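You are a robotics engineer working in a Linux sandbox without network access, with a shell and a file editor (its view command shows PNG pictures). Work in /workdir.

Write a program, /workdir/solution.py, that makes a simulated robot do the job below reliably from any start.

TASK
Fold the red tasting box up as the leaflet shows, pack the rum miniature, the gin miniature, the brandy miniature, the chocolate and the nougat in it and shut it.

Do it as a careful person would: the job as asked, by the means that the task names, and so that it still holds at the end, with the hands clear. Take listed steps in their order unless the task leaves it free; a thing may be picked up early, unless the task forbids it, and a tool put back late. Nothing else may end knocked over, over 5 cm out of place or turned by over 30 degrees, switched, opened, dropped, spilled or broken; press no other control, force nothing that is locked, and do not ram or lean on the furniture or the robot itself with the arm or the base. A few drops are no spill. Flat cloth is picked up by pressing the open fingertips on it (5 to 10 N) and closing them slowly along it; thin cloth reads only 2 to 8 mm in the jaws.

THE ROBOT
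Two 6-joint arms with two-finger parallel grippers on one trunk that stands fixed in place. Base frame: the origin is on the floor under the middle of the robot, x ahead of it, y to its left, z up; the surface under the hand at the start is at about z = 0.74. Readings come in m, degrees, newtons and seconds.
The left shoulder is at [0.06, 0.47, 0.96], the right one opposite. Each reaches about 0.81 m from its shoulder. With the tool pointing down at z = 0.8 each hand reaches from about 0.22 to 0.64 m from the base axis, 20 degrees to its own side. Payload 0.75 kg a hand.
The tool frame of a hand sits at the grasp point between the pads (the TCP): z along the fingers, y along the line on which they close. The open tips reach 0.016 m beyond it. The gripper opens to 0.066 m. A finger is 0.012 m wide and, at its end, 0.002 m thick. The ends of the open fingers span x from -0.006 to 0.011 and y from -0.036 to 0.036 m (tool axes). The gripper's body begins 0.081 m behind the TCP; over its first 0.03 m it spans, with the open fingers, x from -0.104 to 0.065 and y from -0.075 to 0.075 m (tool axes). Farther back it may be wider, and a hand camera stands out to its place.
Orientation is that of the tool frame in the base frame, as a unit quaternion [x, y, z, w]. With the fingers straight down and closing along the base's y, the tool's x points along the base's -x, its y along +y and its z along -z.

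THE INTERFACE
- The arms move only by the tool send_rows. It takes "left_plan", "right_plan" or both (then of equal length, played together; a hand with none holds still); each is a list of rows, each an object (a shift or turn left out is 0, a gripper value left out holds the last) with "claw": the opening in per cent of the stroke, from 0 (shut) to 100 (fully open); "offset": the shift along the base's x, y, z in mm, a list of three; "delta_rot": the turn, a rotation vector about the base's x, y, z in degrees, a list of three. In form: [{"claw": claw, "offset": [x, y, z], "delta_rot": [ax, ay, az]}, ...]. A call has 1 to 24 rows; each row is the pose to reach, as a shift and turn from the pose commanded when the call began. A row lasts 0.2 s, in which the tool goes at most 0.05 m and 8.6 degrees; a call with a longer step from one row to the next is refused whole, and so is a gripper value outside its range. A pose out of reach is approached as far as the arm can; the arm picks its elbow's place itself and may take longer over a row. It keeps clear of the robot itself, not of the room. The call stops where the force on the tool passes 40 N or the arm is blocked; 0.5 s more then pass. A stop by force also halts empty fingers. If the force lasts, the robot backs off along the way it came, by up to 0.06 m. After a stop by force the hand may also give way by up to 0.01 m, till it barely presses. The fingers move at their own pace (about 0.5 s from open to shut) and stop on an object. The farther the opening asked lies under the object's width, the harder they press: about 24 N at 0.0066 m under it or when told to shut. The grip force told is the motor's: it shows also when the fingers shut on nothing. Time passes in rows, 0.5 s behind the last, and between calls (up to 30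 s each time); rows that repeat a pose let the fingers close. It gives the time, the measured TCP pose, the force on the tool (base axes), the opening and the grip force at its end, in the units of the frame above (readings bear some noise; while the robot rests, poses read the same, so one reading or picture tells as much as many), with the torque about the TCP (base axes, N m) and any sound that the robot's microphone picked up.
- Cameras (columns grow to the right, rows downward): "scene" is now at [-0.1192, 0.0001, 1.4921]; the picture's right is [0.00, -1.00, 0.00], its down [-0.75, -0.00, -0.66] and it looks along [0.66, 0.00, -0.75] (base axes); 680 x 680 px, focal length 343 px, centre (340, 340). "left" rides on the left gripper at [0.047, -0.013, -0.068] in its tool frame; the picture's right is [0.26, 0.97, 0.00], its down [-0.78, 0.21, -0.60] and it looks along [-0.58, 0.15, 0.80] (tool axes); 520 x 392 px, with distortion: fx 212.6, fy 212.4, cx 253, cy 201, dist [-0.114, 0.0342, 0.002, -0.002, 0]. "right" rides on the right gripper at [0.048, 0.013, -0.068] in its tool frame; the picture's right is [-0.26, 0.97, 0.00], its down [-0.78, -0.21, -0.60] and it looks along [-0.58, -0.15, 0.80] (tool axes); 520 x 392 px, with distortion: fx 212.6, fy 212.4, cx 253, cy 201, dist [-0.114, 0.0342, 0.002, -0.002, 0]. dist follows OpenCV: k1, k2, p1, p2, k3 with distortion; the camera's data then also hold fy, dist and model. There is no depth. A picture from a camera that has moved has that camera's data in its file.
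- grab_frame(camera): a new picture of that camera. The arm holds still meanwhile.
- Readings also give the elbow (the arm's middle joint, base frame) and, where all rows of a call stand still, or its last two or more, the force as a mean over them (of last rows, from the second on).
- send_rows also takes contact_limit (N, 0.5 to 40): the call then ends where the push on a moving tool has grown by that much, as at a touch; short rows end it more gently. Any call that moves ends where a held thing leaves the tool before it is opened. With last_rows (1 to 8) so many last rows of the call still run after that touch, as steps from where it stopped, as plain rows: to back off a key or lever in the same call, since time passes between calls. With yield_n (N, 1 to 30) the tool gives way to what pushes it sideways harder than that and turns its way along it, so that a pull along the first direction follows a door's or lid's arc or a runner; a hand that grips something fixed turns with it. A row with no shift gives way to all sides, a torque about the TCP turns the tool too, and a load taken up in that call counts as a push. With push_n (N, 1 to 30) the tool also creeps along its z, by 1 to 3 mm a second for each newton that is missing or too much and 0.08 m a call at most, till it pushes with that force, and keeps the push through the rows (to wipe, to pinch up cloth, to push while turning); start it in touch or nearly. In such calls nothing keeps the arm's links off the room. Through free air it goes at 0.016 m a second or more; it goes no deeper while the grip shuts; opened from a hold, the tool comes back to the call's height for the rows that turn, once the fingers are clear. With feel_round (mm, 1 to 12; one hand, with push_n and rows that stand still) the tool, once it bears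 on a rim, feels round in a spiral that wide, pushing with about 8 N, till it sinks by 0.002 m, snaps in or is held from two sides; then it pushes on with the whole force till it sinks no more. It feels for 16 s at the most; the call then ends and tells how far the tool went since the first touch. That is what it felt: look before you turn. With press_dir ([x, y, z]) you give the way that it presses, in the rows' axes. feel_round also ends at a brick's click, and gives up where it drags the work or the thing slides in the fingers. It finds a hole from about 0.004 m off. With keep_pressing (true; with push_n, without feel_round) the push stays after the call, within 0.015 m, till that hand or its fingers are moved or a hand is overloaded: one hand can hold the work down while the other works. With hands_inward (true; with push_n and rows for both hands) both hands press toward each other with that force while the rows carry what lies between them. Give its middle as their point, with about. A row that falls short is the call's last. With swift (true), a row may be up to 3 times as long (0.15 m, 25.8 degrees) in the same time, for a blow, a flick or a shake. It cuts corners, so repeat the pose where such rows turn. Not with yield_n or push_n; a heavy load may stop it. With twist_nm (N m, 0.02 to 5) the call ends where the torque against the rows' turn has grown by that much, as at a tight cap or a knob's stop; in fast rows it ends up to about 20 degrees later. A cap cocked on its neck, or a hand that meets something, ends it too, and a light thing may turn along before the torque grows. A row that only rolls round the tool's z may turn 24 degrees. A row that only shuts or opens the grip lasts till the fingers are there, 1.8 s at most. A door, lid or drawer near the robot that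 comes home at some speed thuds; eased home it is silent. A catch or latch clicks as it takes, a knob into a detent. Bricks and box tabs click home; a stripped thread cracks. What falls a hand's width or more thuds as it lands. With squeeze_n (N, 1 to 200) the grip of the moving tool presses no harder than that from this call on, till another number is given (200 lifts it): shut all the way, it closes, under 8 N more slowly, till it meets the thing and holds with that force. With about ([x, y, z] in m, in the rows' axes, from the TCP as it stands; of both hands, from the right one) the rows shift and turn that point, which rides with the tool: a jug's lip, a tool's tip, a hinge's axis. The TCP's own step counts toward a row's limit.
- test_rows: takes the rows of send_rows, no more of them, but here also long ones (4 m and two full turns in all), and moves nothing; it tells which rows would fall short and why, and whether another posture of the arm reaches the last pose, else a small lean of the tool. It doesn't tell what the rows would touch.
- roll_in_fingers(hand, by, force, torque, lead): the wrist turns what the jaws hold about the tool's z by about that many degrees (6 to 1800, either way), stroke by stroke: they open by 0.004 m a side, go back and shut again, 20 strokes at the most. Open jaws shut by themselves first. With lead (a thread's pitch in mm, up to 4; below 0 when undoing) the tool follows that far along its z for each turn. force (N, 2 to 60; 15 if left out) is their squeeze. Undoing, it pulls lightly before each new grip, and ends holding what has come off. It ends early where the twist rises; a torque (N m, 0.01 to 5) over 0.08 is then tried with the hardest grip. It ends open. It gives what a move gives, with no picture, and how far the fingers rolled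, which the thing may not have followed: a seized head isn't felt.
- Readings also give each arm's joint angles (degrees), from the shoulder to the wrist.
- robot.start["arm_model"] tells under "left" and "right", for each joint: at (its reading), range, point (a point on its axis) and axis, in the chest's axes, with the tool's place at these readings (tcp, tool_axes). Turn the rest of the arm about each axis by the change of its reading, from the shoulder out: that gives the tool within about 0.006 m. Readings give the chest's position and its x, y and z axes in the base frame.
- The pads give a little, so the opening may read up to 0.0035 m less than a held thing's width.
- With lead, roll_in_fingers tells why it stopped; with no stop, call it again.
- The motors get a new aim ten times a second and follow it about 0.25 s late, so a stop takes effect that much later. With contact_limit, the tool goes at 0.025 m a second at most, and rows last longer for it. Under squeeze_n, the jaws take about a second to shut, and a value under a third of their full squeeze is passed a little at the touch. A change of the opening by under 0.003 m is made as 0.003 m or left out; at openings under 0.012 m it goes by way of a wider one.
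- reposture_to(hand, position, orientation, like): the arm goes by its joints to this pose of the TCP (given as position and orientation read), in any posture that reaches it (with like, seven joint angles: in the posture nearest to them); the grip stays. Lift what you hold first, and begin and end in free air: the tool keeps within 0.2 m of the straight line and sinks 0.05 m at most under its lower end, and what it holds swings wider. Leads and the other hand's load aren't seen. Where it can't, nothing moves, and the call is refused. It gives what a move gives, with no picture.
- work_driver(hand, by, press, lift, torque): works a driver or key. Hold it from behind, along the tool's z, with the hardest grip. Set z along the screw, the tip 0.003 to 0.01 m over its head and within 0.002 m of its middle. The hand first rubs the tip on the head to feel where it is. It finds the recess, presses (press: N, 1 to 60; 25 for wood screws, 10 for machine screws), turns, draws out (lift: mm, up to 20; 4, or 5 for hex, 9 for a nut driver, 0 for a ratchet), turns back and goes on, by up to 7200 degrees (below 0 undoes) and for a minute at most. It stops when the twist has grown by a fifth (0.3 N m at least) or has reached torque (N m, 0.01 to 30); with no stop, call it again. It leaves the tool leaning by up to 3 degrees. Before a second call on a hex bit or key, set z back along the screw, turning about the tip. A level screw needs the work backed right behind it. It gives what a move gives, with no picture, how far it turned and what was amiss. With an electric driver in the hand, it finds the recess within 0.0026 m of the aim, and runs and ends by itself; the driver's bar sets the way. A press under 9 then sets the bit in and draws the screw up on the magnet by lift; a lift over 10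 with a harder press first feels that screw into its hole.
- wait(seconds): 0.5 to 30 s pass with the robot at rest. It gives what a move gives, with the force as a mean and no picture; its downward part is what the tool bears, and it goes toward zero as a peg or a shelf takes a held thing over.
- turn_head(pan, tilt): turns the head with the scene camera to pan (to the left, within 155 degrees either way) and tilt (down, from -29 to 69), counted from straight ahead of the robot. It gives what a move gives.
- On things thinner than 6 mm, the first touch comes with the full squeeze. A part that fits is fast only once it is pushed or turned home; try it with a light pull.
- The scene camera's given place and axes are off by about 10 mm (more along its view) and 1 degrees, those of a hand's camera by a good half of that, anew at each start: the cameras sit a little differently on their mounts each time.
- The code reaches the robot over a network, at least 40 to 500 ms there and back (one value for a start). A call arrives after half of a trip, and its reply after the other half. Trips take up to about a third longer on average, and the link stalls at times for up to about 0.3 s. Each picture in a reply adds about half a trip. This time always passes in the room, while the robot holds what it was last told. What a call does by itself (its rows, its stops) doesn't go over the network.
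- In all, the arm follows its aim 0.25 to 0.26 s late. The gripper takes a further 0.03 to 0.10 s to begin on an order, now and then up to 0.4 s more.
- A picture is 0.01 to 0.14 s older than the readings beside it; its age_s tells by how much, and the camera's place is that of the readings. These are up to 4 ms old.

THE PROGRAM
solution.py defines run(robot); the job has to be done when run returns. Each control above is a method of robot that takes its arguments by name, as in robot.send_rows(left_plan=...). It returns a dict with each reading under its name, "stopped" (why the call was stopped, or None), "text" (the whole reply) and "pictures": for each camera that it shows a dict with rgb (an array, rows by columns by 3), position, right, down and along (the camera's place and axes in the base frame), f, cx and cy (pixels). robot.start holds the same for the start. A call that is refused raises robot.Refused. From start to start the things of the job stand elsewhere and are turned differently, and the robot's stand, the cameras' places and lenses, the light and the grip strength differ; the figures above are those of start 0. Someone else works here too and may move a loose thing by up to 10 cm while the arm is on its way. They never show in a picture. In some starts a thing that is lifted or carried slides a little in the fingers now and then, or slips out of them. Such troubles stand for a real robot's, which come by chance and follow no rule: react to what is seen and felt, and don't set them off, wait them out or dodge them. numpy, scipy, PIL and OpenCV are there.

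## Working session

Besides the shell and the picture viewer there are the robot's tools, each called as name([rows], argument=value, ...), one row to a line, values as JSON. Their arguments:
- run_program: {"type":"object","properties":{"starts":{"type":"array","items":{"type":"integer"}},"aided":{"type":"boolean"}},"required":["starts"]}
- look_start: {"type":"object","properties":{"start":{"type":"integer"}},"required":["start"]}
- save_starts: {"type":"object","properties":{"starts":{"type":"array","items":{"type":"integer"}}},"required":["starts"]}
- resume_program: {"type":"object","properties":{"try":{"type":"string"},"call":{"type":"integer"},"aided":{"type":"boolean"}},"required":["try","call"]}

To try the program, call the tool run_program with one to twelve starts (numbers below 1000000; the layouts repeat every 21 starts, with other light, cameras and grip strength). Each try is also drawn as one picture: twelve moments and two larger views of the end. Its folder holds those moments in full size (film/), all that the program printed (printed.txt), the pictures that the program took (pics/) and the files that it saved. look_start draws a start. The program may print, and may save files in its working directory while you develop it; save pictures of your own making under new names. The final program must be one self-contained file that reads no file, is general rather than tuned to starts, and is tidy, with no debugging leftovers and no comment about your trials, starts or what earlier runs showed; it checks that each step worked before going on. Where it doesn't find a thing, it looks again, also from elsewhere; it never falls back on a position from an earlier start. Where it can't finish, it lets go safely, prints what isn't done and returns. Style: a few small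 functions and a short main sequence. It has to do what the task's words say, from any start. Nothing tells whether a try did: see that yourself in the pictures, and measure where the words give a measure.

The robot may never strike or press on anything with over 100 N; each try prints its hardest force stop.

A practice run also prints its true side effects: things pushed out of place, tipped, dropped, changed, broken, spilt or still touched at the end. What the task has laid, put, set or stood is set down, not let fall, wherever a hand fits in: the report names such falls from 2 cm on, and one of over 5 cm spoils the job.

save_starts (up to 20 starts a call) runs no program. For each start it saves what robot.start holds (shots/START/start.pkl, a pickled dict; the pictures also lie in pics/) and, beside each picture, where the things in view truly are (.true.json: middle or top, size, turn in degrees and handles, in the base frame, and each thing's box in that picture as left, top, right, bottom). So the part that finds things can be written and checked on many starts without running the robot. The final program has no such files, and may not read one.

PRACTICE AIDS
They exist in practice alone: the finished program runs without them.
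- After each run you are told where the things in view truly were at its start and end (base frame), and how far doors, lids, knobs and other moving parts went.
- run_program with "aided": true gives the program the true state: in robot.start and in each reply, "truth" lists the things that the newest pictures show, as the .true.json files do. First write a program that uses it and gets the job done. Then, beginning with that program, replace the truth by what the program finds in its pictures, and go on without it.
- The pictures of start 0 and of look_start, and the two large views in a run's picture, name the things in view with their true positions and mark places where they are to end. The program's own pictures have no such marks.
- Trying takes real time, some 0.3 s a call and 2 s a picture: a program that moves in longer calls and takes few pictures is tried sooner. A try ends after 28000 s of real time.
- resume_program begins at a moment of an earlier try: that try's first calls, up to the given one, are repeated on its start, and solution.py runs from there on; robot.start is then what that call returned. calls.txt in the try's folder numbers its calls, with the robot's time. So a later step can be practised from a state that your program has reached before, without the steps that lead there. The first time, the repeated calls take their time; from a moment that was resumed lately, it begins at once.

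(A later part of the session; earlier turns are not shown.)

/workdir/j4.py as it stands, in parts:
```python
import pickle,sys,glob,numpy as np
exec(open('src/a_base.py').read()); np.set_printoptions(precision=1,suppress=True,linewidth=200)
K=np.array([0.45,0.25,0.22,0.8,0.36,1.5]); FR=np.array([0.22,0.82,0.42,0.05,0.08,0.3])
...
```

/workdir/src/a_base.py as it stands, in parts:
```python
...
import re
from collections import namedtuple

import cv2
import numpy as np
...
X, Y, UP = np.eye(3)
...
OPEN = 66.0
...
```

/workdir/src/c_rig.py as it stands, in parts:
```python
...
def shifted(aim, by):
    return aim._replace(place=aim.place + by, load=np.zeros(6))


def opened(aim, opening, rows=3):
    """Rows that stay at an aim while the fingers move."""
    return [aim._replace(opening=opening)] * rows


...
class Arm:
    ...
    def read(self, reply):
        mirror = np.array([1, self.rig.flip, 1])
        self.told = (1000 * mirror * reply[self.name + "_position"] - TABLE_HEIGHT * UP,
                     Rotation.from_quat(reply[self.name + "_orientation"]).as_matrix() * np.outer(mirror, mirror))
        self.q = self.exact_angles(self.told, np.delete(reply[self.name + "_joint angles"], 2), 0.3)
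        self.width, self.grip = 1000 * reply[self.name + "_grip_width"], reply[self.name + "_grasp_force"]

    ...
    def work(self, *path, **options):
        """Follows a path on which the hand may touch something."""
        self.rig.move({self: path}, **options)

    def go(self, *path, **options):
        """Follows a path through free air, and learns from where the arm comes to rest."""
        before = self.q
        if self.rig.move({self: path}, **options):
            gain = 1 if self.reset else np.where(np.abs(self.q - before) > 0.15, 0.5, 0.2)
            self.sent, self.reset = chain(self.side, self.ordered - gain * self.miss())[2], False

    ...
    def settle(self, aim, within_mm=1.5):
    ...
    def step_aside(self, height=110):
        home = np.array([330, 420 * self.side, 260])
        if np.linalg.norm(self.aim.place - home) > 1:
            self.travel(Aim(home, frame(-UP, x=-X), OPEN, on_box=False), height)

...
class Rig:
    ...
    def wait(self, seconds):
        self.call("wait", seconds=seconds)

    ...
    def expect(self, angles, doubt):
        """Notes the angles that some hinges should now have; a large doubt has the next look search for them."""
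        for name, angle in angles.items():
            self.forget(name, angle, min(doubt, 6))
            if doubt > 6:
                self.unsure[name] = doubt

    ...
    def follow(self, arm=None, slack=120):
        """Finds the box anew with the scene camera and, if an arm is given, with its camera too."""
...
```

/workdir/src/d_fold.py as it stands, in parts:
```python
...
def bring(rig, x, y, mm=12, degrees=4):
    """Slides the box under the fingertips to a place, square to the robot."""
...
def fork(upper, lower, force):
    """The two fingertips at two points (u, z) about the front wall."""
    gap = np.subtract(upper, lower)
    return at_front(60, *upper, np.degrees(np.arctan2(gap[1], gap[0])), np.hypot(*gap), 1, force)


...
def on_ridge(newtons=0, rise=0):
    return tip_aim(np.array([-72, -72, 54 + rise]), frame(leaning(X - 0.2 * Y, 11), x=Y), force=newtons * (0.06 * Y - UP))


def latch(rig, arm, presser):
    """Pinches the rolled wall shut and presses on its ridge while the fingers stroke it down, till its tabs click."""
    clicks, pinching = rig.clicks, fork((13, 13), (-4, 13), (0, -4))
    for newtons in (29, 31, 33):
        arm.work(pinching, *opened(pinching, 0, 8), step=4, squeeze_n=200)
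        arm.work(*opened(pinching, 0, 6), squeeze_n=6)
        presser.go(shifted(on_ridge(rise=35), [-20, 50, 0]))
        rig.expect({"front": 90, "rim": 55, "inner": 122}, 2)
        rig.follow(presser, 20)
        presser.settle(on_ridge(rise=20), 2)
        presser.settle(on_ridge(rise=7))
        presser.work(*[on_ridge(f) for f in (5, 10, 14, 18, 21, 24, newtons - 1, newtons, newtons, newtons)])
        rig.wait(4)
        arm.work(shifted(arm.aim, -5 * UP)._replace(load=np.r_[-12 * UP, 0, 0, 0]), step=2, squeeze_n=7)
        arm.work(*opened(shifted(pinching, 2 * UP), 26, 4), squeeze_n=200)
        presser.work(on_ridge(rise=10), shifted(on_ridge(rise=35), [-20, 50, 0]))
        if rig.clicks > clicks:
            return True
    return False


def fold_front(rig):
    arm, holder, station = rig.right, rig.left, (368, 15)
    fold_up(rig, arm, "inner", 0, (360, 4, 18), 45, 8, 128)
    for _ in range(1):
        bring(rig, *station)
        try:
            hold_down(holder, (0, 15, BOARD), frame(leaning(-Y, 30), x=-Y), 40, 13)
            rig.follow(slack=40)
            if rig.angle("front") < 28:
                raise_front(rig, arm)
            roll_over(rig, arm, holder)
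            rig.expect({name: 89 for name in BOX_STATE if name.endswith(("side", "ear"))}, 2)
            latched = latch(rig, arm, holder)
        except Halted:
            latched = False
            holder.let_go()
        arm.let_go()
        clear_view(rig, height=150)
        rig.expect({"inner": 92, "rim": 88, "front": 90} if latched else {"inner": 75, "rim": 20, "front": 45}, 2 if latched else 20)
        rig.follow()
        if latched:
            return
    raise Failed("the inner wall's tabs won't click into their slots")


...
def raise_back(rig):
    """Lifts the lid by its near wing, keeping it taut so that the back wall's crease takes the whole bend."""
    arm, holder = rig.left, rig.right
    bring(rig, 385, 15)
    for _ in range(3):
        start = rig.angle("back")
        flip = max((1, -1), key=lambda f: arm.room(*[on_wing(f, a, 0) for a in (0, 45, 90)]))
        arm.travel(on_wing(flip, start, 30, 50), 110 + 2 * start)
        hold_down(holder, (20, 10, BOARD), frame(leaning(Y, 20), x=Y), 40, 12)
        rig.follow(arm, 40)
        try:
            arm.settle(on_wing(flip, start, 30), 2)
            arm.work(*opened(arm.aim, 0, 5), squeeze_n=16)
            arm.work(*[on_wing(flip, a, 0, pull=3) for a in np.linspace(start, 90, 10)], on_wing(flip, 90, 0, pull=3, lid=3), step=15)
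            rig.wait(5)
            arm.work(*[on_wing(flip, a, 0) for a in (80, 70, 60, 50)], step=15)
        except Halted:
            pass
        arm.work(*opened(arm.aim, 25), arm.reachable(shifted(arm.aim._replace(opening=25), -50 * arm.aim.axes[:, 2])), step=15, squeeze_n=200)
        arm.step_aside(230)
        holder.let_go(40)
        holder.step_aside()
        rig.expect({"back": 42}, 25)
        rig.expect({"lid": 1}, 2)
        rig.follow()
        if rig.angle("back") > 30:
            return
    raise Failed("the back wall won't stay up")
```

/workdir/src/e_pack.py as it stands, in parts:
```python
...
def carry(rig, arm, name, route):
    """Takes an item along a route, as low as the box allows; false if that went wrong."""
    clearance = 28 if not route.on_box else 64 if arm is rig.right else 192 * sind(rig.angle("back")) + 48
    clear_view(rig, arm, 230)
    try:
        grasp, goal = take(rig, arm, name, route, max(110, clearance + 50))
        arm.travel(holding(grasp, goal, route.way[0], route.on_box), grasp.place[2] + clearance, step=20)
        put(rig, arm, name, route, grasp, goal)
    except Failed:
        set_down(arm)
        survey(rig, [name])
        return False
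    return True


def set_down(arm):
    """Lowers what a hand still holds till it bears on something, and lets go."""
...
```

```bash
cd /workdir && ./t5 079_start11 331 400
```

```text
333 ro R[60 -147 34] e[0 -1 -1] F[-3 -1 2] w42.3 g0 | fr32 ri-1 in60 ns82 fs84 ffe87 | 369 9 -1 
334 ro R[62 -86 54] e[2 -2 0] F[-6 -7 3] w42.6 g1 | fr63 ri2 in77 ns82 fs84 ffe87 | 369 9 -1 
335 ro R[62 -78 50] e[2 -3 -2] F[-1 -4 -2] w42.6 g1 | fr69 ri3 in90 ns82 fs84 ffe87 | 369 9 -1 
336 ro R[62 -69 43] e[2 -2 -2] F[-3 -4 7] w42.6 g1 | fr77 ri5 in105 ns85 fs84 ffe88 | 370 9 -1 
337 ro R[62 -67 34] e[2 0 0] F[-2 0 7] w37.8 g2 | fr82 ri7 in121 ns90 fs90 ffe89 | 370 9 -1 
340 ro L[4 112 110] e[2 -1 2] F[5 -3 -2] | fr83 ri7 in122 nfe89 fs90 ffe89 | 369 8 -1 
343 ro R[58 -67 15] e[-2 -1 -5] F[-5 -5 4] w35.0 g1 | fr88 ri7 in133 nfe90 fs89 ffe90 | 368 3 -2 
344 latch R[59 -73 13] e[-1 -1 -1] F[-5 -5 4] w13.4 g22 | fr91 ri43 in128 nfe90 fs90 ffe90 | 368 7 -1 
345 latch R[59 -72 13] e[-1 0 -1] F[-2 -1 4] w13.7 g8 | fr91 ri46 in126 nfe90 fs90 ffe90 | 368 8 -1 
346 latch L[-94 -19 87] e[-2 3 -2] F[-1 6 1] | fr91 ri46 in126 ns90 nfe90 fs90 ffe90 | 368 8 -1 
348 FIT s 135/161 box [371.2 6.8 -0.4] err [3.2 -1.2 0.6] fr90/91 ri55/46 in122/126 ns89/90 nfe89/90 fs89/90 ffe89/90
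348 FIT L 67/73 box [371.7 6.8 -0.2] err [3.7 -1.2 0.8] fr90/91 ri55/46 in122/126 ns90/90 nfe89/90 fs89/90 ffe89/90
354 latch L[-72 -70 52] e[0 2 -2] F[-1 -2 38] | fr90 ri70 in106 ns88 nfe90 fs88 ffe90 | 368 8 0 
355 wait<latch L[-72 -70 52] e[0 2 -2] F[-3 5 33] R[59 -69 12] e[0 -1 -2] F[-3 -4 6] w11.8 g4 | fr90 ri70 in106 ns88 nfe90 fs88 ffe90 | 368 8 0 
356 latch R[59 -69 8] e[0 -1 -1] F[0 -3 13] w11.8 g7 | fr90 ri70 in107 ns88 nfe90 fs88 ffe90 | 368 8 0 
357 latch R[60 -72 17] e[0 0 0] F[6 7 -2] w25.8 g0 | fr90 ri70 in107 ns88 nfe90 fs88 ffe90 | 368 8 0 
358 latch L[-90 -23 89] e[2 -1 0] F[3 -7 0] | fr88 ri54 in102 ns87 nfe90 fs87 ffe90 | 371 2 -3 
359 latch R[61 -72 17] e[1 0 3] F[-4 -4 10] w8.4 g19 | fr90 ri60 in120 ns88 nfe90 fs88 ffe90 | 368 6 -1 
360 latch R[61 -72 17] e[1 0 3] F[-3 -3 10] w8.4 g19 | fr90 ri60 in120 ns88 nfe90 fs88 ffe90 | 368 6 -1 
361 latch L[-91 -21 89] e[1 1 0] F[2 -5 -2] | fr90 ri60 in120 ns88 nfe90 fs88 ffe90 | 368 6 -1 
363 FIT s 159/178 box [370.4 5.2 -0.4] err [2.4 -0.8 0.6] fr90/90 ri55/60 in122/120 ns90/88 nfe89/90 fs89/88 ffe89/90
363 FIT L 54/85 box [370.6 5.1 -0.4] err [2.6 -0.9 0.6] fr90/90 ri55/60 in122/120 ns90/88 nfe89/90 fs89/88 ffe89/90
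368 latch L[-72 -70 52] e[0 2 -2] F[-1 3 32] | fr90 ri67 in113 ns88 nfe90 fs88 ffe90 | 368 6 -1 
369 wait<latch L[-72 -70 51] e[0 2 -3] F[-1 3 33] R[63 -71 16] e[1 -1 1] F[-1 -1 7] w8.4 g19 | fr90 ri75 in106 ns89 nfe90 fs89 ffe90 | 368 6 -1 
370 latch R[63 -71 15] e[1 -1 6] F[-3 -4 21] w8.4 g19 | fr90 ri81 in99 ns89 nfe90 fs89 ffe90 | 368 6 -1 !! heard: click, click
371 latch R[61 -74 17] e[1 -2 0] F[7 6 -2] w26.0 g0 | fr90 ri89 in92 ns89 nfe90 fs89 ffe90 | 368 6 -1 
372 latch L[-91 -24 89] e[1 -2 0] F[3 -7 -2] | fr89 ri88 in92 ns89 nfe90 fs89 ffe90 | 367 7 -1 
377 FIT s 432/505 box [369.9 5.7 -0.7] err [2.9 -1.3 0.3] fr88/89 ri88/88 in92 ns90 nfe89 fs89 ffe89
```

```bash
cd /workdir && python3 - <<'E'
p='src/d_fold.py'; s=open(p).read()
a=s.index("def latch"); b=s.index("def fold_front")
s=s[:a]+'''def press_tabs(rig, arm, presser, newtons):
    """Pinches the rolled wall shut and presses on its ridge while the fingers stroke it down."""
    pinching = fork((13, 13), (-4, 13), (0, -4))
    arm.work(pinching, *opened(pinching, 0, 8), step=4, squeeze_n=10)
    if arm.width > 11:
        arm.work(*opened(pinching, 0, 6), squeeze_n=200)
    arm.work(*opened(pinching, 0, 6), squeeze_n=4)
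    presser.go(shifted(on_ridge(rise=35), [-20, 50, 0]))
    rig.expect({"front": 90, "rim": 55, "inner": 122}, 2)
    rig.follow(presser, 20)
    presser.settle(on_ridge(rise=20), 2)
    presser.settle(on_ridge(rise=7))
    presser.work(*[on_ridge(newtons * share) for share in (0.2, 0.4, 0.55, 0.7, 0.8, 0.9, 0.95, 1, 1, 1)])
    rig.wait(4)
    arm.work(shifted(arm.aim, -5 * UP)._replace(load=np.r_[-12 * UP, 0, 0, 0]), step=2, squeeze_n=7)


def latch(rig, arm, presser):
    """Presses ever harder till the tabs click; the first press may do no more than break the rim's crease in."""
    clicks = rig.clicks
    for newtons in (25, 29, 31, 33):
        with suppress(Halted):
            press_tabs(rig, arm, presser, newtons)
        arm.work(*opened(fork((13, 15), (-4, 15), (0, 0)), 26, 4), squeeze_n=200)
        presser.work(on_ridge(rise=10), shifted(on_ridge(rise=35), [-20, 50, 0]))
        if rig.clicks > clicks:
            return True
    return False


'''+s[b:]
s=s.replace("    for _ in range(1):\n        bring(rig, *station)","    for _ in range(3):\n        bring(rig, *station)")
import re
s=re.sub(r"( +)try:\n((?:\1    .*\n)+)\1except Halted:\n\1    pass\n", r"\1with suppress(Halted):\n\2", s)
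open(p,'w').write(s)
p='src/e_pack.py'; s=open(p).read()
s=re.sub(r"( +)try:\n((?:\1    .*\n)+)\1except Halted:\n\1    pass\n", r"\1with suppress(Halted):\n\2", s)
s=s.replace('''            try:
                set_down(arm)
                arm.step_aside(230)
            except (Failed, robot.Refused):
                pass
''','''            with suppress(Failed, robot.Refused):
                set_down(arm)
                arm.step_aside(230)
''')
open(p,'w').write(s)
p='src/a_base.py'; s=open(p).read()
s=s.replace("from collections import namedtuple\n","from collections import namedtuple\nfrom contextlib import suppress\n")
open(p,'w').write(s)
E
grep -n "suppress" src/*.py | wc -l; ./mk
```

```text
8
```

run_program(starts=[0,9,13,1,2,5], aided=true)

```text
start 0: the program ran to its end; ended at 1867 s after 862 calls; force stops 0; side effects: none; picture: runs/080_start0/film.png
truly, at the start (base frame, m): red tasting box middle [0.395, 0.125, 0.741], turned 137.0 degrees; rum miniature middle [0.529, -0.433, 0.75], turned -111.0 degrees; red tasting box inside top [0.394, 0.123, 0.743], turned 137.0 degrees; gin miniature middle [0.375, -0.299, 0.75], turned -10.0 degrees; brandy miniature middle [0.282, -0.233, 0.75], turned 91.0 degrees; chocolate middle [0.371, 0.387, 0.749], turned -27.0 degrees; nougat middle [0.645, 0.408, 0.749], turned 132.0 degrees; red tasting box left lid wing middle [0.345, -0.1, 0.741], turned to 0.0 degrees (shut 90.0, open 0.0); red tasting box lid middle [0.262, -0.02, 0.741], turned to -0.0 degrees (shut 90.0, open 0.0); red tasting box lid flap middle [0.201, -0.087, 0.741], turned to 0.0 degrees (shut 90.0, open 0.0); red tasting box left back ear middle [0.42, -0.034, 0.741], turned to 0.0 degrees (shut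 90.0, open 0.0); red tasting box right back ear middle [0.235, 0.136, 0.741], turned to 0.0 degrees (shut 90.0, open 0.0); red tasting box back wall middle [0.327, 0.05, 0.741], turned to -0.0 degrees (shut 90.0, open 0.0); red tasting box right side middle [0.302, 0.21, 0.741], turned to 0.0 degrees (shut 90.0, open 0.0); red tasting box right lid wing middle [0.175, 0.056, 0.741], turned to 0.0 degrees (shut 90.0, open 0.0); red tasting box left side middle [0.488, 0.04, 0.741], turned to 0.0 degrees (shut 90.0, open 0.0)
truly, at the end (base frame, m): red tasting box middle [0.386, -0.02, 0.741], turned 178.0 degrees; rum miniature middle [0.441, -0.009, 0.753], turned 177.0 degrees; red tasting box inside top [0.386, -0.022, 0.743], turned 178.0 degrees; gin miniature middle [0.332, -0.005, 0.753], turned 179.0 degrees; brandy miniature middle [0.387, -0.006, 0.753], turned 178.0 degrees; chocolate middle [0.441, -0.076, 0.752], turned 177.0 degrees; nougat middle [0.33, -0.072, 0.752], turned 178.0 degrees; red tasting box lid middle [0.382, -0.118, 0.849], turned to 48.4 degrees (shut 90.0, open 0.0); red tasting box lid flap middle [0.384, -0.089, 0.92], turned to 81.6 degrees (shut 90.0, open 0.0); red tasting box right lid wing middle [0.283, -0.096, 0.85], turned to 81.5 degrees (shut 90.0, open 0.0); red tasting box back wall middle [0.383, -0.113, 0.76], turned to 49.6 degrees (shut 90.0, open 0.0); red tasting box right back ear middle [0.309, -0.091, 0.766], turned to 87.8 degrees (shut 90.0, open 0.0); red tasting box wall top middle [0.39, 0.053, 0.79], turned to 89.7 degrees (shut 90.0, open 0.0); red tasting box front wall middle [0.39, 0.056, 0.766], turned to 89.4 degrees (shut 90.0, open 0.0); red tasting box inner wall middle [0.389, 0.049, 0.766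], turned to 89.5 degrees (shut 90.0, open 0.0)
truly, parts that move: red tasting box left lid wing turns from 90 (shut) to 0 (open) degrees: 0 at the start, -0.4 to 140.9 on the way, 83.4 at the end; red tasting box lid turns from 90 (shut) to 0 (open) degrees: -0 at the start, -0 to 83.4 on the way, 48.4 at the end; red tasting box lid flap turns from 90 (shut) to 0 (open) degrees: 0 at the start, 0 to 137.6 on the way, 81.6 at the end; red tasting box left back ear turns from 90 (shut) to 0 (open) degrees: 0 at the start, -8.1 to 151.9 on the way, 88.5 at the end; red tasting box right back ear turns from 90 (shut) to 0 (open) degrees: 0 at the start, -4.3 to 150.1 on the way, 87.8 at the end; red tasting box back wall turns from 90 (shut) to 0 (open) degrees: -0 at the start, -1.5 to 90.6 on the way, 49.6 at the end; red tasting box right side turns from 90 (shut) to 0 (open) degrees: 0 at the start, 0 to 137.4 on the way, 89.2 at the end; red tasting box right lid wing turns from 90 (shut) to 0 (open) degrees: 0 at the start, 0 to 137.6 on the way, 81.5 at the end
FAILED shut the box 862 the lid won't stay shut
0@0 1@35 2@112 3@298 4@363 5@464 6@600 7@627 8@818 fr89 ri90 ba50 li48 fl82 nbe88 nw82 fbe88 fw83 real 1721s (moves 1557 pics 116)

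start 9: the program ran to its end; ended at 1564 s after 811 calls; force stops 0; side effects: none; picture: runs/080_start9/film.png
truly, at the start (base frame, m): red tasting box middle [0.33, -0.185, 0.741], turned 17.0 degrees; rum miniature middle [0.291, -0.429, 0.75], turned 5.0 degrees; red tasting box inside top [0.33, -0.183, 0.743], turned 17.0 degrees; gin miniature middle [0.514, -0.401, 0.75], turned -101.0 degrees; brandy miniature middle [0.279, -0.581, 0.75], turned -58.0 degrees; chocolate middle [0.246, 0.242, 0.749], turned 32.0 degrees; nougat middle [0.466, 0.258, 0.749], turned 96.0 degrees; red tasting box back wall middle [0.301, -0.088, 0.741], turned to -0.0 degrees (shut 90.0, open 0.0); red tasting box lid middle [0.274, 0.003, 0.741], turned to -0.0 degrees (shut 90.0, open 0.0); red tasting box left lid wing middle [0.163, -0.027, 0.741], turned to 0.0 degrees (shut 90.0, open 0.0); red tasting box left back ear middle [0.181, -0.125, 0.741], turned to 0.0 degrees (shut 90.0, open 0.0); red tasting box right lid wing middle [0.384, 0.039, 0.741], turned to 0.0 degrees (shut 90.0, open 0.0); red tasting box right back ear middle [0.422, -0.053, 0.741], turned to 0.0 degrees (shut 90.0, open 0.0); red tasting box lid flap middle [0.248, 0.091, 0.741], turned to 0.0 degrees (shut 90.0, open 0.0); red tasting box left side middle [0.21, -0.221, 0.741], turned to 0.0 degrees (shut 90.0, open 0.0); red tasting box right side middle [0.451, -0.149, 0.741], turned to 0.0 degrees (shut 90.0, open 0.0)
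truly, at the end (base frame, m): red tasting box middle [0.378, -0.001, 0.741], turned 3.0 degrees; rum miniature middle [0.434, -0.011, 0.753], turned 4.0 degrees; gin miniature middle [0.324, -0.018, 0.753], turned 0.0 degrees; brandy miniature middle [0.378, -0.016, 0.753], turned 4.0 degrees; chocolate middle [0.424, 0.054, 0.752], turned 4.0 degrees; nougat middle [0.326, 0.049, 0.752], turned -176.0 degrees; red tasting box wall top middle [0.382, -0.074, 0.79], turned to 88.1 degrees (shut 90.0, open 0.0); red tasting box back wall middle [0.374, 0.076, 0.766], turned to 90.2 degrees (shut 90.0, open 0.0); red tasting box left back ear middle [0.3, 0.069, 0.766], turned to 89.7 degrees (shut 90.0, open 0.0); red tasting box front wall middle [0.383, -0.078, 0.766], turned to 89.4 degrees (shut 90.0, open 0.0); red tasting box right back ear middle [0.449, 0.076, 0.766], turned to 89.7 degrees (shut 90.0, open 0.0); red tasting box inner wall middle [0.382, -0.07, 0.766], turned to 91.0 degrees (shut 90.0, open 0.0)
truly, parts that move: red tasting box back wall turns from 90 (shut) to 0 (open) degrees: -0 at the start, -1.4 to 90.5 on the way, 90.2 at the end; red tasting box lid turns from 90 (shut) to 0 (open) degrees: -0 at the start, -0.1 to 92.5 on the way, 92.5 at the end; red tasting box left lid wing turns from 90 (shut) to 0 (open) degrees: 0 at the start, 0 to 138 on the way, 87.8 at the end; red tasting box left back ear turns from 90 (shut) to 0 (open) degrees: 0 at the start, -4.1 to 149.7 on the way, 89.7 at the end; red tasting box right lid wing turns from 90 (shut) to 0 (open) degrees: 0 at the start, 0 to 139.5 on the way, 87.8 at the end; red tasting box right back ear turns from 90 (shut) to 0 (open) degrees: 0 at the start, -7.7 to 151.7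 on the way, 89.7 at the end; red tasting box lid flap turns from 90 (shut) to 0 (open) degrees: 0 at the start, 0 to 137.5 on the way, 87.7 at the end; red tasting box left side turns from 90 (shut) to 0 (open) degrees: 0 at the start, 0 to 137.3 on the way, 89.5 at the end
DONE
0@0 1@35 2@132 3@251 4@314 5@416 6@559 7@586 8@767 fr89 ri88 in91 ba90 nbe90 fbe90 real 1463s (moves 1340 pics 83)

start 13: the program ran to its end; ended at 1451 s after 727 calls; force stops 0; side effects: none; picture: runs/080_start13/film.png
truly, at the start (base frame, m): red tasting box middle [0.316, -0.079, 0.741], turned -2.0 degrees; rum miniature middle [0.243, -0.39, 0.75], turned -27.0 degrees; red tasting box inside top [0.316, -0.077, 0.743], turned -2.0 degrees; gin miniature middle [0.549, -0.314, 0.75], turned 102.0 degrees; brandy miniature middle [0.399, -0.473, 0.75], turned 94.0 degrees; chocolate middle [0.368, 0.368, 0.749], turned -67.0 degrees; nougat middle [0.507, 0.199, 0.749], turned 90.0 degrees; red tasting box back wall middle [0.32, 0.022, 0.741], turned to -0.0 degrees (shut 90.0, open 0.0); red tasting box right back ear middle [0.446, 0.016, 0.741], turned to 0.0 degrees (shut 90.0, open 0.0); red tasting box lid middle [0.324, 0.118, 0.741], turned to 0.0 degrees (shut 90.0, open 0.0); red tasting box inner wall middle [0.31, -0.233, 0.741], turned to -0.0 degrees (shut 90.0, open 0.0); red tasting box right side middle [0.442, -0.084, 0.741], turned to 0.0 degrees (shut 90.0, open 0.0); red tasting box right front ear middle [0.437, -0.186, 0.741], turned to -0.0 degrees (shut 90.0, open 0.0); red tasting box right lid wing middle [0.44, 0.116, 0.741], turned to 0.0 degrees (shut 90.0, open 0.0); red tasting box wall top middle [0.311, -0.207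, 0.741], turned to -0.0 degrees (shut 90.0, open 0.0); red tasting box front wall middle [0.312, -0.179, 0.741], turned to -0.0 degrees (shut 90.0, open 0.0)
truly, at the end (base frame, m): red tasting box middle [0.389, 0.022, 0.741], turned 3.0 degrees; rum miniature middle [0.445, 0.011, 0.753], turned 4.0 degrees; red tasting box inside top [0.389, 0.024, 0.743], turned 3.0 degrees; gin miniature middle [0.335, 0.008, 0.753], turned 2.0 degrees; brandy miniature middle [0.391, 0.008, 0.753], turned 2.0 degrees; chocolate middle [0.437, 0.076, 0.752], turned 2.0 degrees; nougat middle [0.338, 0.073, 0.752], turned 4.0 degrees; red tasting box back wall middle [0.385, 0.099, 0.766], turned to 89.8 degrees (shut 90.0, open 0.0); red tasting box left back ear middle [0.311, 0.092, 0.766], turned to 89.6 degrees (shut 90.0, open 0.0); red tasting box wall top middle [0.392, -0.051, 0.79], turned to 87.4 degrees (shut 90.0, open 0.0); red tasting box right back ear middle [0.46, 0.099, 0.766], turned to 89.6 degrees (shut 90.0, open 0.0); red tasting box front wall middle [0.392, -0.055, 0.766], turned to 89.4 degrees (shut 90.0, open 0.0); red tasting box inner wall middle [0.392, -0.048, 0.766], turned to 91.8 degrees (shut 90.0, open 0.0)
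truly, parts that move: red tasting box back wall turns from 90 (shut) to 0 (open) degrees: -0 at the start, -1 to 90.5 on the way, 89.8 at the end; red tasting box right back ear turns from 90 (shut) to 0 (open) degrees: 0 at the start, -9.1 to 151.3 on the way, 89.6 at the end; red tasting box lid turns from 90 (shut) to 0 (open) degrees: 0 at the start, -0.2 to 92.8 on the way, 92.8 at the end; red tasting box inner wall turns from 90 (shut) to 0 (open) degrees: -0 at the start, -0 to 139.8 on the way, 91.8 at the end; red tasting box right side turns from 90 (shut) to 0 (open) degrees: 0 at the start, 0 to 140.3 on the way, 89.5 at the end; red tasting box right front ear turns from 90 (shut) to 0 (open) degrees: -0 at the start, -8.9 to 149.5 on the way, 89.6 at the end; red tasting box right lid wing turns from 90 (shut) to 0 (open) degrees: 0 at the start, 0 to 139.8 on the way, 87.8 at the end; red tasting box wall top turns from 90 (shut) to 0 (open) degrees: -0 at the start, -0.9 to 88.5 on the way, 87.4 at the end
DONE
0@0 1@35 2@114 3@216 4@282 5@382 6@507 7@532 8@682 fr89 ri87 in92 ba90 nbe90 fbe90 real 1385s (moves 1267 pics 81)

start 1: the program ran to its end; ended at 1588 s after 803 calls; force stops 0; side effects: none; picture: runs/080_start1/film.png
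truly, at the start (base frame, m): red tasting box middle [0.404, -0.103, 0.741], turned -5.0 degrees; rum miniature middle [0.382, -0.471, 0.75], turned 68.0 degrees; red tasting box inside top [0.404, -0.101, 0.743], turned -5.0 degrees; gin miniature middle [0.382, -0.318, 0.75], turned -104.0 degrees; brandy miniature middle [0.574, -0.323, 0.75], turned -174.0 degrees; chocolate middle [0.561, 0.359, 0.749], turned 172.0 degrees; nougat middle [0.446, 0.422, 0.749], turned -64.0 degrees; red tasting box left lid wing middle [0.307, 0.107, 0.741], turned to 0.0 degrees (shut 90.0, open 0.0); red tasting box lid middle [0.422, 0.093, 0.741], turned to 0.0 degrees (shut 90.0, open 0.0); red tasting box left back ear middle [0.288, 0.009, 0.741], turned to 0.0 degrees (shut 90.0, open 0.0); red tasting box back wall middle [0.413, -0.002, 0.741], turned to -0.0 degrees (shut 90.0, open 0.0); red tasting box lid flap middle [0.43, 0.183, 0.741], turned to 0.0 degrees (shut 90.0, open 0.0); red tasting box left side middle [0.278, -0.091, 0.741], turned to 0.0 degrees (shut 90.0, open 0.0); red tasting box right lid wing middle [0.537, 0.085, 0.741], turned to 0.0 degrees (shut 90.0, open 0.0); red tasting box left front ear middle [0.269, -0.193, 0.741], turned to -0.0 degrees (shut 90.0, open 0.0); red tasting box front wall middle [0.394, -0.203, 0.741], turned to -0.0 degrees (shut 90.0, open 0.0)
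truly, at the end (base frame, m): red tasting box middle [0.39, 0.007, 0.741], turned 4.0 degrees; rum miniature middle [0.446, -0.005, 0.753], turned 4.0 degrees; red tasting box inside top [0.39, 0.008, 0.743], turned 4.0 degrees; gin miniature middle [0.337, -0.009, 0.753], turned 2.0 degrees; brandy miniature middle [0.391, -0.009, 0.753], turned 4.0 degrees; chocolate middle [0.436, 0.063, 0.752], turned -177.0 degrees; nougat middle [0.334, 0.057, 0.752], turned -175.0 degrees; red tasting box wall top middle [0.395, -0.067, 0.79], turned to 79.7 degrees (shut 90.0, open 0.0); red tasting box back wall middle [0.386, 0.083, 0.766], turned to 90.0 degrees (shut 90.0, open 0.0); red tasting box left back ear middle [0.311, 0.075, 0.766], turned to 89.6 degrees (shut 90.0, open 0.0); red tasting box front wall middle [0.395, -0.07, 0.766], turned to 89.5 degrees (shut 90.0, open 0.0); red tasting box inner wall middle [0.395, -0.063, 0.767], turned to 99.3 degrees (shut 90.0, open 0.0); red tasting box right back ear middle [0.46, 0.085, 0.766], turned to 89.6 degrees (shut 90.0, open 0.0); red tasting box lid flap middle [0.395, -0.059, 0.763], turned to 87.6 degrees (shut 90.0, open 0.0)
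truly, parts that move: red tasting box left lid wing turns from 90 (shut) to 0 (open) degrees: 0 at the start, 0 to 137.8 on the way, 87.8 at the end; red tasting box lid turns from 90 (shut) to 0 (open) degrees: 0 at the start, -0.1 to 92.6 on the way, 92.6 at the end; red tasting box left back ear turns from 90 (shut) to 0 (open) degrees: 0 at the start, -3.6 to 150.4 on the way, 89.6 at the end; red tasting box back wall turns from 90 (shut) to 0 (open) degrees: -0 at the start, -1.2 to 90.5 on the way, 90 at the end; red tasting box lid flap turns from 90 (shut) to 0 (open) degrees: 0 at the start, 0 to 137.9 on the way, 87.6 at the end; red tasting box left side turns from 90 (shut) to 0 (open) degrees: 0 at the start, 0 to 136.9 on the way, 88.7 at the end; red tasting box right lid wing turns from 90 (shut) to 0 (open) degrees: 0 at the start, 0 to 148.9 on the way, 88.3 at the end; red tasting box left front ear turns from 90 (shut) to 0 (open) degrees: -0 at the start, -3.4 to 149.9 on the way, 89.6 at the end
DONE
0@0 1@35 2@100 3@230 4@294 5@390 6@557 7@582 8@752 fr90 ri80 in99 ba90 fl88 nbe90 fbe90 real 1482s (moves 1350 pics 90)

start 2: the program ran to its end; ended at 1768 s after 825 calls; force stops 0; side effects: none; picture: runs/080_start2/film.png
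truly, at the start (base frame, m): red tasting box middle [0.405, -0.064, 0.741], turned 36.0 degrees; rum miniature middle [0.299, -0.328, 0.75], turned 13.0 degrees; red tasting box inside top [0.404, -0.063, 0.743], turned 36.0 degrees; gin miniature middle [0.529, -0.354, 0.75], turned 169.0 degrees; brandy miniature middle [0.421, -0.328, 0.75], turned -94.0 degrees; chocolate middle [0.315, 0.365, 0.749], turned -138.0 degrees; nougat middle [0.49, 0.219, 0.749], turned -141.0 degrees; red tasting box back wall middle [0.346, 0.017, 0.741], turned to -0.0 degrees (shut 90.0, open 0.0); red tasting box lid middle [0.29, 0.095, 0.741], turned to -0.0 degrees (shut 90.0, open 0.0); red tasting box right back ear middle [0.448, 0.09, 0.741], turned to 0.0 degrees (shut 90.0, open 0.0); red tasting box right lid wing middle [0.381, 0.165, 0.741], turned to 0.0 degrees (shut 90.0, open 0.0); red tasting box left back ear middle [0.245, -0.057, 0.741], turned to 0.0 degrees (shut 90.0, open 0.0); red tasting box left lid wing middle [0.195, 0.029, 0.741], turned to 0.0 degrees (shut 90.0, open 0.0); red tasting box lid flap middle [0.236, 0.168, 0.741], turned to 0.0 degrees (shut 90.0, open 0.0); red tasting box right side middle [0.507, 0.01, 0.741], turned to 0.0 degrees (shut 90.0, open 0.0); red tasting box left side middle [0.304, -0.138, 0.741], turned to 0.0 degrees (shut 90.0, open 0.0)
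truly, at the end (base frame, m): red tasting box middle [0.402, -0.012, 0.741], turned 12.0 degrees; rum miniature middle [0.459, -0.016, 0.753], turned 13.0 degrees; red tasting box inside top [0.402, -0.011, 0.743], turned 12.0 degrees; gin miniature middle [0.352, -0.039, 0.753], turned 12.0 degrees; brandy miniature middle [0.403, -0.021, 0.753], turned 10.0 degrees; chocolate middle [0.44, 0.05, 0.752], turned 8.0 degrees; nougat middle [0.347, 0.031, 0.752], turned -163.0 degrees; red tasting box wall top middle [0.418, -0.084, 0.79], turned to 80.8 degrees (shut 90.0, open 0.0); red tasting box front wall middle [0.419, -0.087, 0.766], turned to 89.5 degrees (shut 90.0, open 0.0); red tasting box inner wall middle [0.417, -0.08, 0.767], turned to 98.3 degrees (shut 90.0, open 0.0); red tasting box back wall middle [0.386, 0.062, 0.766], turned to 90.3 degrees (shut 90.0, open 0.0); red tasting box right back ear middle [0.46, 0.075, 0.766], turned to 89.8 degrees (shut 90.0, open 0.0)
truly, parts that move: red tasting box back wall turns from 90 (shut) to 0 (open) degrees: -0 at the start, -0.6 to 90.5 on the way, 90.3 at the end; red tasting box lid turns from 90 (shut) to 0 (open) degrees: -0 at the start, -1.4 to 92.3 on the way, 92.3 at the end; red tasting box right back ear turns from 90 (shut) to 0 (open) degrees: 0 at the start, -7.5 to 151.6 on the way, 89.8 at the end; red tasting box right lid wing turns from 90 (shut) to 0 (open) degrees: 0 at the start, 0 to 138.7 on the way, 87.8 at the end; red tasting box left back ear turns from 90 (shut) to 0 (open) degrees: 0 at the start, -3.6 to 150.5 on the way, 90 at the end; red tasting box left lid wing turns from 90 (shut) to 0 (open) degrees: 0 at the start, 0 to 137.2 on the way, 87.8 at the end; red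 tasting box lid flap turns from 90 (shut) to 0 (open) degrees: 0 at the start, 0 to 137.2 on the way, 88 at the end; red tasting box right side turns from 90 (shut) to 0 (open) degrees: 0 at the start, 0 to 139.5 on the way, 89.5 at the end
DONE
0@0 1@35 2@130 3@255 4@318 5@410 6@585 7@611 8@770 fr90 ri81 in98 ba90 fbe90 real 1622s (moves 1474 pics 106)

start 5: the program ran to its end; ended at 1236 s after 513 calls; force stops 4, the hardest at 41 N; side effects: none; picture: runs/080_start5/film.png
truly, at the start (base frame, m): red tasting box middle [0.446, -0.106, 0.741], turned 9.0 degrees; rum miniature middle [0.483, -0.345, 0.75], turned 98.0 degrees; red tasting box inside top [0.446, -0.104, 0.743], turned 9.0 degrees; gin miniature middle [0.356, -0.429, 0.75], turned -160.0 degrees; brandy miniature middle [0.618, -0.385, 0.75], turned -114.0 degrees; chocolate middle [0.573, 0.247, 0.749], turned 84.0 degrees; nougat middle [0.37, 0.284, 0.749], turned 143.0 degrees; red tasting box left front ear middle [0.339, -0.227, 0.741], turned to -0.0 degrees (shut 90.0, open 0.0); red tasting box left lid wing middle [0.301, 0.072, 0.741], turned to 0.0 degrees (shut 90.0, open 0.0); red tasting box lid middle [0.415, 0.088, 0.741], turned to 0.0 degrees (shut 90.0, open 0.0); red tasting box inner wall middle [0.471, -0.259, 0.741], turned to -0.0 degrees (shut 90.0, open 0.0); red tasting box wall top middle [0.467, -0.233, 0.741], turned to -0.0 degrees (shut 90.0, open 0.0); red tasting box lid flap middle [0.4, 0.178, 0.741], turned to 0.0 degrees (shut 90.0, open 0.0); red tasting box left back ear middle [0.306, -0.027, 0.741], turned to 0.0 degrees (shut 90.0, open 0.0); red tasting box front wall middle [0.462, -0.206, 0.741], turned to -0.0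 degrees (shut 90.0, open 0.0); red tasting box back wall middle [0.43, -0.007, 0.741], turned to -0.0 degrees (shut 90.0, open 0.0)
truly, at the end (base frame, m): red tasting box middle [0.372, 0.015, 0.742], turned 1.0 degrees; rum miniature middle [0.441, -0.431, 0.75], turned 1.0 degrees; red tasting box inside top [0.372, 0.017, 0.743], turned 1.0 degrees; gin miniature middle [0.356, -0.429, 0.75], turned -160.0 degrees; brandy miniature middle [0.564, -0.428, 0.75], turned 0.0 degrees; chocolate middle [0.406, 0.431, 0.749], turned 90.0 degrees; nougat middle [0.328, 0.423, 0.749], turned 91.0 degrees; red tasting box lid flap middle [0.367, 0.302, 0.742], turned to 0.3 degrees (shut 90.0, open 0.0); red tasting box lid middle [0.369, 0.211, 0.742], turned to -0.0 degrees (shut 90.0, open 0.0); red tasting box left lid wing middle [0.253, 0.212, 0.742], turned to 0.7 degrees (shut 90.0, open 0.0); red tasting box right lid wing middle [0.484, 0.216, 0.742], turned to 0.1 degrees (shut 90.0, open 0.0); red tasting box wall top middle [0.374, -0.093, 0.782], turned to 11.2 degrees (shut 90.0, open 0.0); red tasting box inner wall middle [0.374, -0.076, 0.799], turned to 81.8 degrees (shut 90.0, open 0.0); red tasting box back wall middle [0.37, 0.116, 0.742], turned to 0.0 degrees (shut 90.0, open 0.0); red tasting box left back ear middle [0.293, 0.088, 0.769], turned to 86.9 degrees (shut 90.0, open 0.0); red tasting box right back ear middle [0.448, 0.091, 0.768], turned to 87.6 degrees (shut 90.0, open 0.0)
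truly, parts that move: red tasting box left front ear turns from 90 (shut) to 0 (open) degrees: -0 at the start, -3.9 to 149.8 on the way, 87.6 at the end; red tasting box left lid wing turns from 90 (shut) to 0 (open) degrees: 0 at the start, 0 to 0.8 on the way, 0.7 at the end; red tasting box lid turns from 90 (shut) to 0 (open) degrees: 0 at the start, -0.3 to 1.8 on the way, -0 at the end; red tasting box inner wall turns from 90 (shut) to 0 (open) degrees: -0 at the start, -0 to 139.9 on the way, 81.8 at the end; red tasting box wall top turns from 90 (shut) to 0 (open) degrees: -0 at the start, -1 to 23.8 on the way, 11.2 at the end; red tasting box lid flap turns from 90 (shut) to 0 (open) degrees: 0 at the start, 0 to 0.3 on the way, 0.3 at the end; red tasting box left back ear turns from 90 (shut) to 0 (open) degrees: 0 at the start, -4 to 149.7 on the way, 86.9 at the end; red tasting box front wall turns from 90 (shut) to 0 (open) degrees: -0 at the start, -0.8 to 90.8 on the way, 51.4 at the end
FAILED roll the front wall over 513 the inner wall's tabs won't click into their slots
0@0 1@35 2@104 3@226 4@288 ri11 in82 nbe87 nw1 fbe88 real 1170s (moves 1063 pics 79)
```

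```bash
cd /workdir && ./t5 080_start5 330 400 | grep -v "FIT s"| head -60
```

```text
330 FIT R 0/4 box [375.1 15.3 -2.2] err [0.1 2.3 -0.2] in81/74 ns82/82 nfe86 fs83/84 ffe90/88
338 rf R[0 -131 21] e[0 0 -1] F[-4 -6 4] w2.0 g24 | ri3 in87 ns82 nfe87 fs84 ffe88 | 376 11 -2 
339 rf R[0 -97 69] e[0 -3 -2] F[-7 -10 -1] w2.0 g24 | fr64 ri-1 in38 ns82 nfe87 fs84 ffe88 | 376 11 -2 
340 wait<rf L[2 13 7] e[2 -3 4] F[-3 4 22] w40.3 g1 R[0 -96 70] e[1 -3 -2] F[-4 -9 0] w2.0 g24 | fr64 ri-1 in38 ns82 nfe87 fs84 ffe88 | 376 11 -2 
341 rf R[1 -118 54] e[1 0 -1] F[3 4 -1] w2.0 g24 | fr38 ri-1 in59 ns82 nfe87 fs84 ffe88 | 376 11 -2 
346 ro R[61 -146 34] e[1 0 -1] F[-3 -2 4] w42.0 g0 | fr34 ri-1 in58 ns82 nfe87 fs84 ffe88 | 376 11 -2 
347 ro R[62 -86 54] e[2 -1 1] F[-4 -7 3] w42.3 g1 | fr62 ri2 in78 ns82 nfe87 fs84 ffe88 | 376 11 -2 
348 ro R[62 -78 50] e[2 -2 -2] F[0 -3 -2] w42.0 g0 | fr67 ri4 in92 ns82 nfe87 fs84 ffe88 | 376 11 -2 
349 ro R[62 -69 43] e[2 -2 -2] F[-1 -4 8] w42.6 g2 | fr76 ri6 in104 ns85 nfe98 fs84 ffe92 | 376 11 -2 
350 ro R[62 -69 35] e[2 -2 0] F[-3 -3 10] w40.0 g1 | fr80 ri7 in119 ns91 nfe93 fs90 ffe89 | 376 11 -2 
353 ro L[0 113 111] e[1 0 2] F[4 -3 -2] | fr82 ri7 in121 nfe89 fs90 ffe89 | 376 11 -2 
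356 ro R[58 -69 14] e[-2 -3 -6] F[-4 -5 2] w35.1 g1 | fr88 ri7 in133 nfe90 fs89 ffe90 | 375 4 -3 
357 press_tabs<latch R[59 -73 11] e[-1 -1 -4] F[-5 -5 2] w29.0 g9 | fr90 ri8 in140 ba-1 nfe90 fs90 ffe90 | 375 2 -3 1
358 press_tabs<latch R[60 -73 11] e[0 -1 -4] F[0 -2 3] w24.9 g21 | fr91 ri18 in137 ba-2 nfe90 fs90 ffe90 | 376 5 -2 7
359 press_tabs<latch R[60 -73 11] e[0 -1 -4] F[-4 -3 2] w25.5 g6 | fr90 ri18 in137 ba-1 nfe90 fs90 ffe90 | 375 3 -2 1
360 press_tabs<latch L[-93 -23 87] e[-1 -1 -1] F[-3 6 0] | fr90 ri18 in137 ba-1 ns90 nfe90 fs90 ffe90 | 375 3 -2 1
362 FIT L 77/93 box [376.4 5.2 -2.1] err [1.4 2.2 -0.1] fr90/90 ri55/17 in122/137 ns90/90 nfe89 fs89/90 ffe89/90
365 press_tabs<latch L[-71 -74 57] e[0 -2 3] F[-2 0 35] | fr90 ri17 in137 ba-1 ns90 fs90 ffe90 | 375 3 -2 1
366 wait<press_tabs<latch L[-71 -74 57] e[1 -2 3] F[0 0 33] R[58 -65 10] e[0 -2 -4] F[-2 -3 3] w25.8 g5 | fr90 ri17 in137 ba-1 ns90 fs90 ffe90 | 375 3 -2 1
367 press_tabs<latch R[59 -64 4] e[0 -2 -5] F[-2 -1 10] w25.8 g5 | fr90 ri17 in137 ns90 fs90 ffe90 | 375 3 -2 
368 latch R[58 -72 10] e[-2 1 -7] F[5 7 -2] w30.2 g17 | fr90 ri14 in133 ba-2 ns88 fs88 ffe90 | 378 -3 -5 4
369 latch L[-93 -23 88] e[-1 -1 -1] F[3 -6 -1] | fr90 ri17 in132 ba-2 ns88 fs88 ffe90 | 381 -3 -6 5
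370 press_tabs<latch R[59 -75 7] e[-1 -3 -7] F[0 0 1] w28.4 g9 | fr90 ri17 in133 ba-2 ns88 fs88 ffe90 | 379 -6 -5 4
371 press_tabs<latch R[59 -76 7] e[-1 -4 -8] F[-3 -3 3] w26.7 g21 | fr90 ri19 in133 ba-2 ns88 fs88 ffe90 | 378 -6 -5 5
372 press_tabs<latch R[59 -76 7] e[-1 -4 -8] F[0 0 3] w28.4 g5 | fr90 ri16 in133 ba-2 ns88 fs88 ffe90 | 378 -8 -4 2
373 press_tabs<latch L[-93 -21 88] e[-1 1 -1] F[3 -5 -1] | fr90 ri16 in133 ba-2 ns88 fs88 ffe90 | 378 -8 -4 2
375 FIT L 41/82 box [378. -6.5 -4.3] err [0. 1.5 -0.3] fr90/90 ri55/16 in122/134 ba-0/-2 ns90/88 nfe89 fs89/88 ffe89/90
380 press_tabs<latch L[-71 -75 58] e[0 -3 4] F[-3 3 35] | fr90 ri16 in134 ba-2 ns88 fs88 ffe90 | 378 -8 -4 2
381 wait<press_tabs<latch L[-71 -75 57] e[0 -3 3] F[-2 3 36] R[59 -63 6] e[-1 -5 -9] F[-1 0 1] w27.8 g3 | fr90 ri17 in134 ba-2 ns89 fs89 ffe90 | 378 -8 -4 2
382 press_tabs<latch R[60 -64 4] e[0 -5 -5] F[-2 -3 14] w27.0 g6 | fr90 ri17 in134 ns89 fs89 ffe90 | 378 -8 -4 
383 latch R[59 -75 6] e[-1 -3 -11] F[7 9 -10] w27.8 g4 | fr90 ri17 in134 ba-1 ns89 fs89 ffe90 | 382 -16 -8 1
384 latch L[-92 -26 90] e[0 -3 1] F[3 -6 -1] | fr90 ri16 in135 ba-1 ns89 fs89 ffe90 | 382 -15 -8 3
385 press_tabs<latch R[56 -77 8] e[-3 -5 -7] F[-3 -1 0] w27.0 g8 | fr90 ri16 in136 ba-1 ns89 fs89 ffe90 | 379 -18 -7 1
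386 press_tabs<latch R[58 -76 7] e[-2 -4 -8] F[1 2 1] w26.1 g22 | fr90 ri16 in136 ba-1 ns89 fs89 ffe90 | 380 -18 -7 1
387 press_tabs<latch R[56 -78 5] e[-3 -6 -9] F[-4 -4 1] w26.7 g6 | fr90 ri16 in136 ba-1 ns89 fs89 ffe90 | 378 -20 -7 
388 press_tabs<latch L[-92 -24 90] e[0 -2 1] F[2 -5 -2] | fr90 ri16 in136 ba-1 ns89 fs89 ffe90 | 378 -20 -7 
390 FIT L 67/98 box [379. -18.5 -7.] err [1. 1.5 -0.] fr90/90 ri55/16 in122/136 ns90/89 nfe89 fs89/89 ffe89/90
395 press_tabs<latch L[-70 -74 60] e[2 -2 6] F[-2 2 0] | fr90 ri16 in136 ns90 fs90 ffe90 | 378 -21 -7 !! STOP r12 l: the force on the tool passed
395 FAILED press_tabs<latch STOP r12 l: the force on the tool passed
396 latch R[62 -65 20] e[2 7 3] F[5 8 -9] w26.1 g23 | fr90 ri15 in137 ba-1 ns90 fs90 ffe90 | 384 -21 -8 6
397 latch L[-90 -31 100] e[2 -8 11] F[4 -7 -1] | fr90 ri14 in138 ba-1 ns90 fs90 ffe90 | 387 -22 -9 6
398 press_tabs<latch R[63 -68 21] e[3 4 6] F[1 0 1] w26.1 g10 | fr90 ri14 in138 ba-1 ns90 fs90 ffe90 | 385 -23 -8 5
399 press_tabs<latch R[62 -69 18] e[2 3 4] F[-3 -3 1] w26.1 g23 | fr90 ri14 in138 ba-1 ns90 fs90 ffe90 | 384 -25 -8 4
400 press_tabs<latch R[62 -69 18] e[2 3 4] F[0 0 1] w26.4 g6 | fr90 ri14 in138 ba-1 ns90 fs90 ffe90 | 384 -25 -8 4
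ENDED the inner wall's tabs won't click into their slots
```

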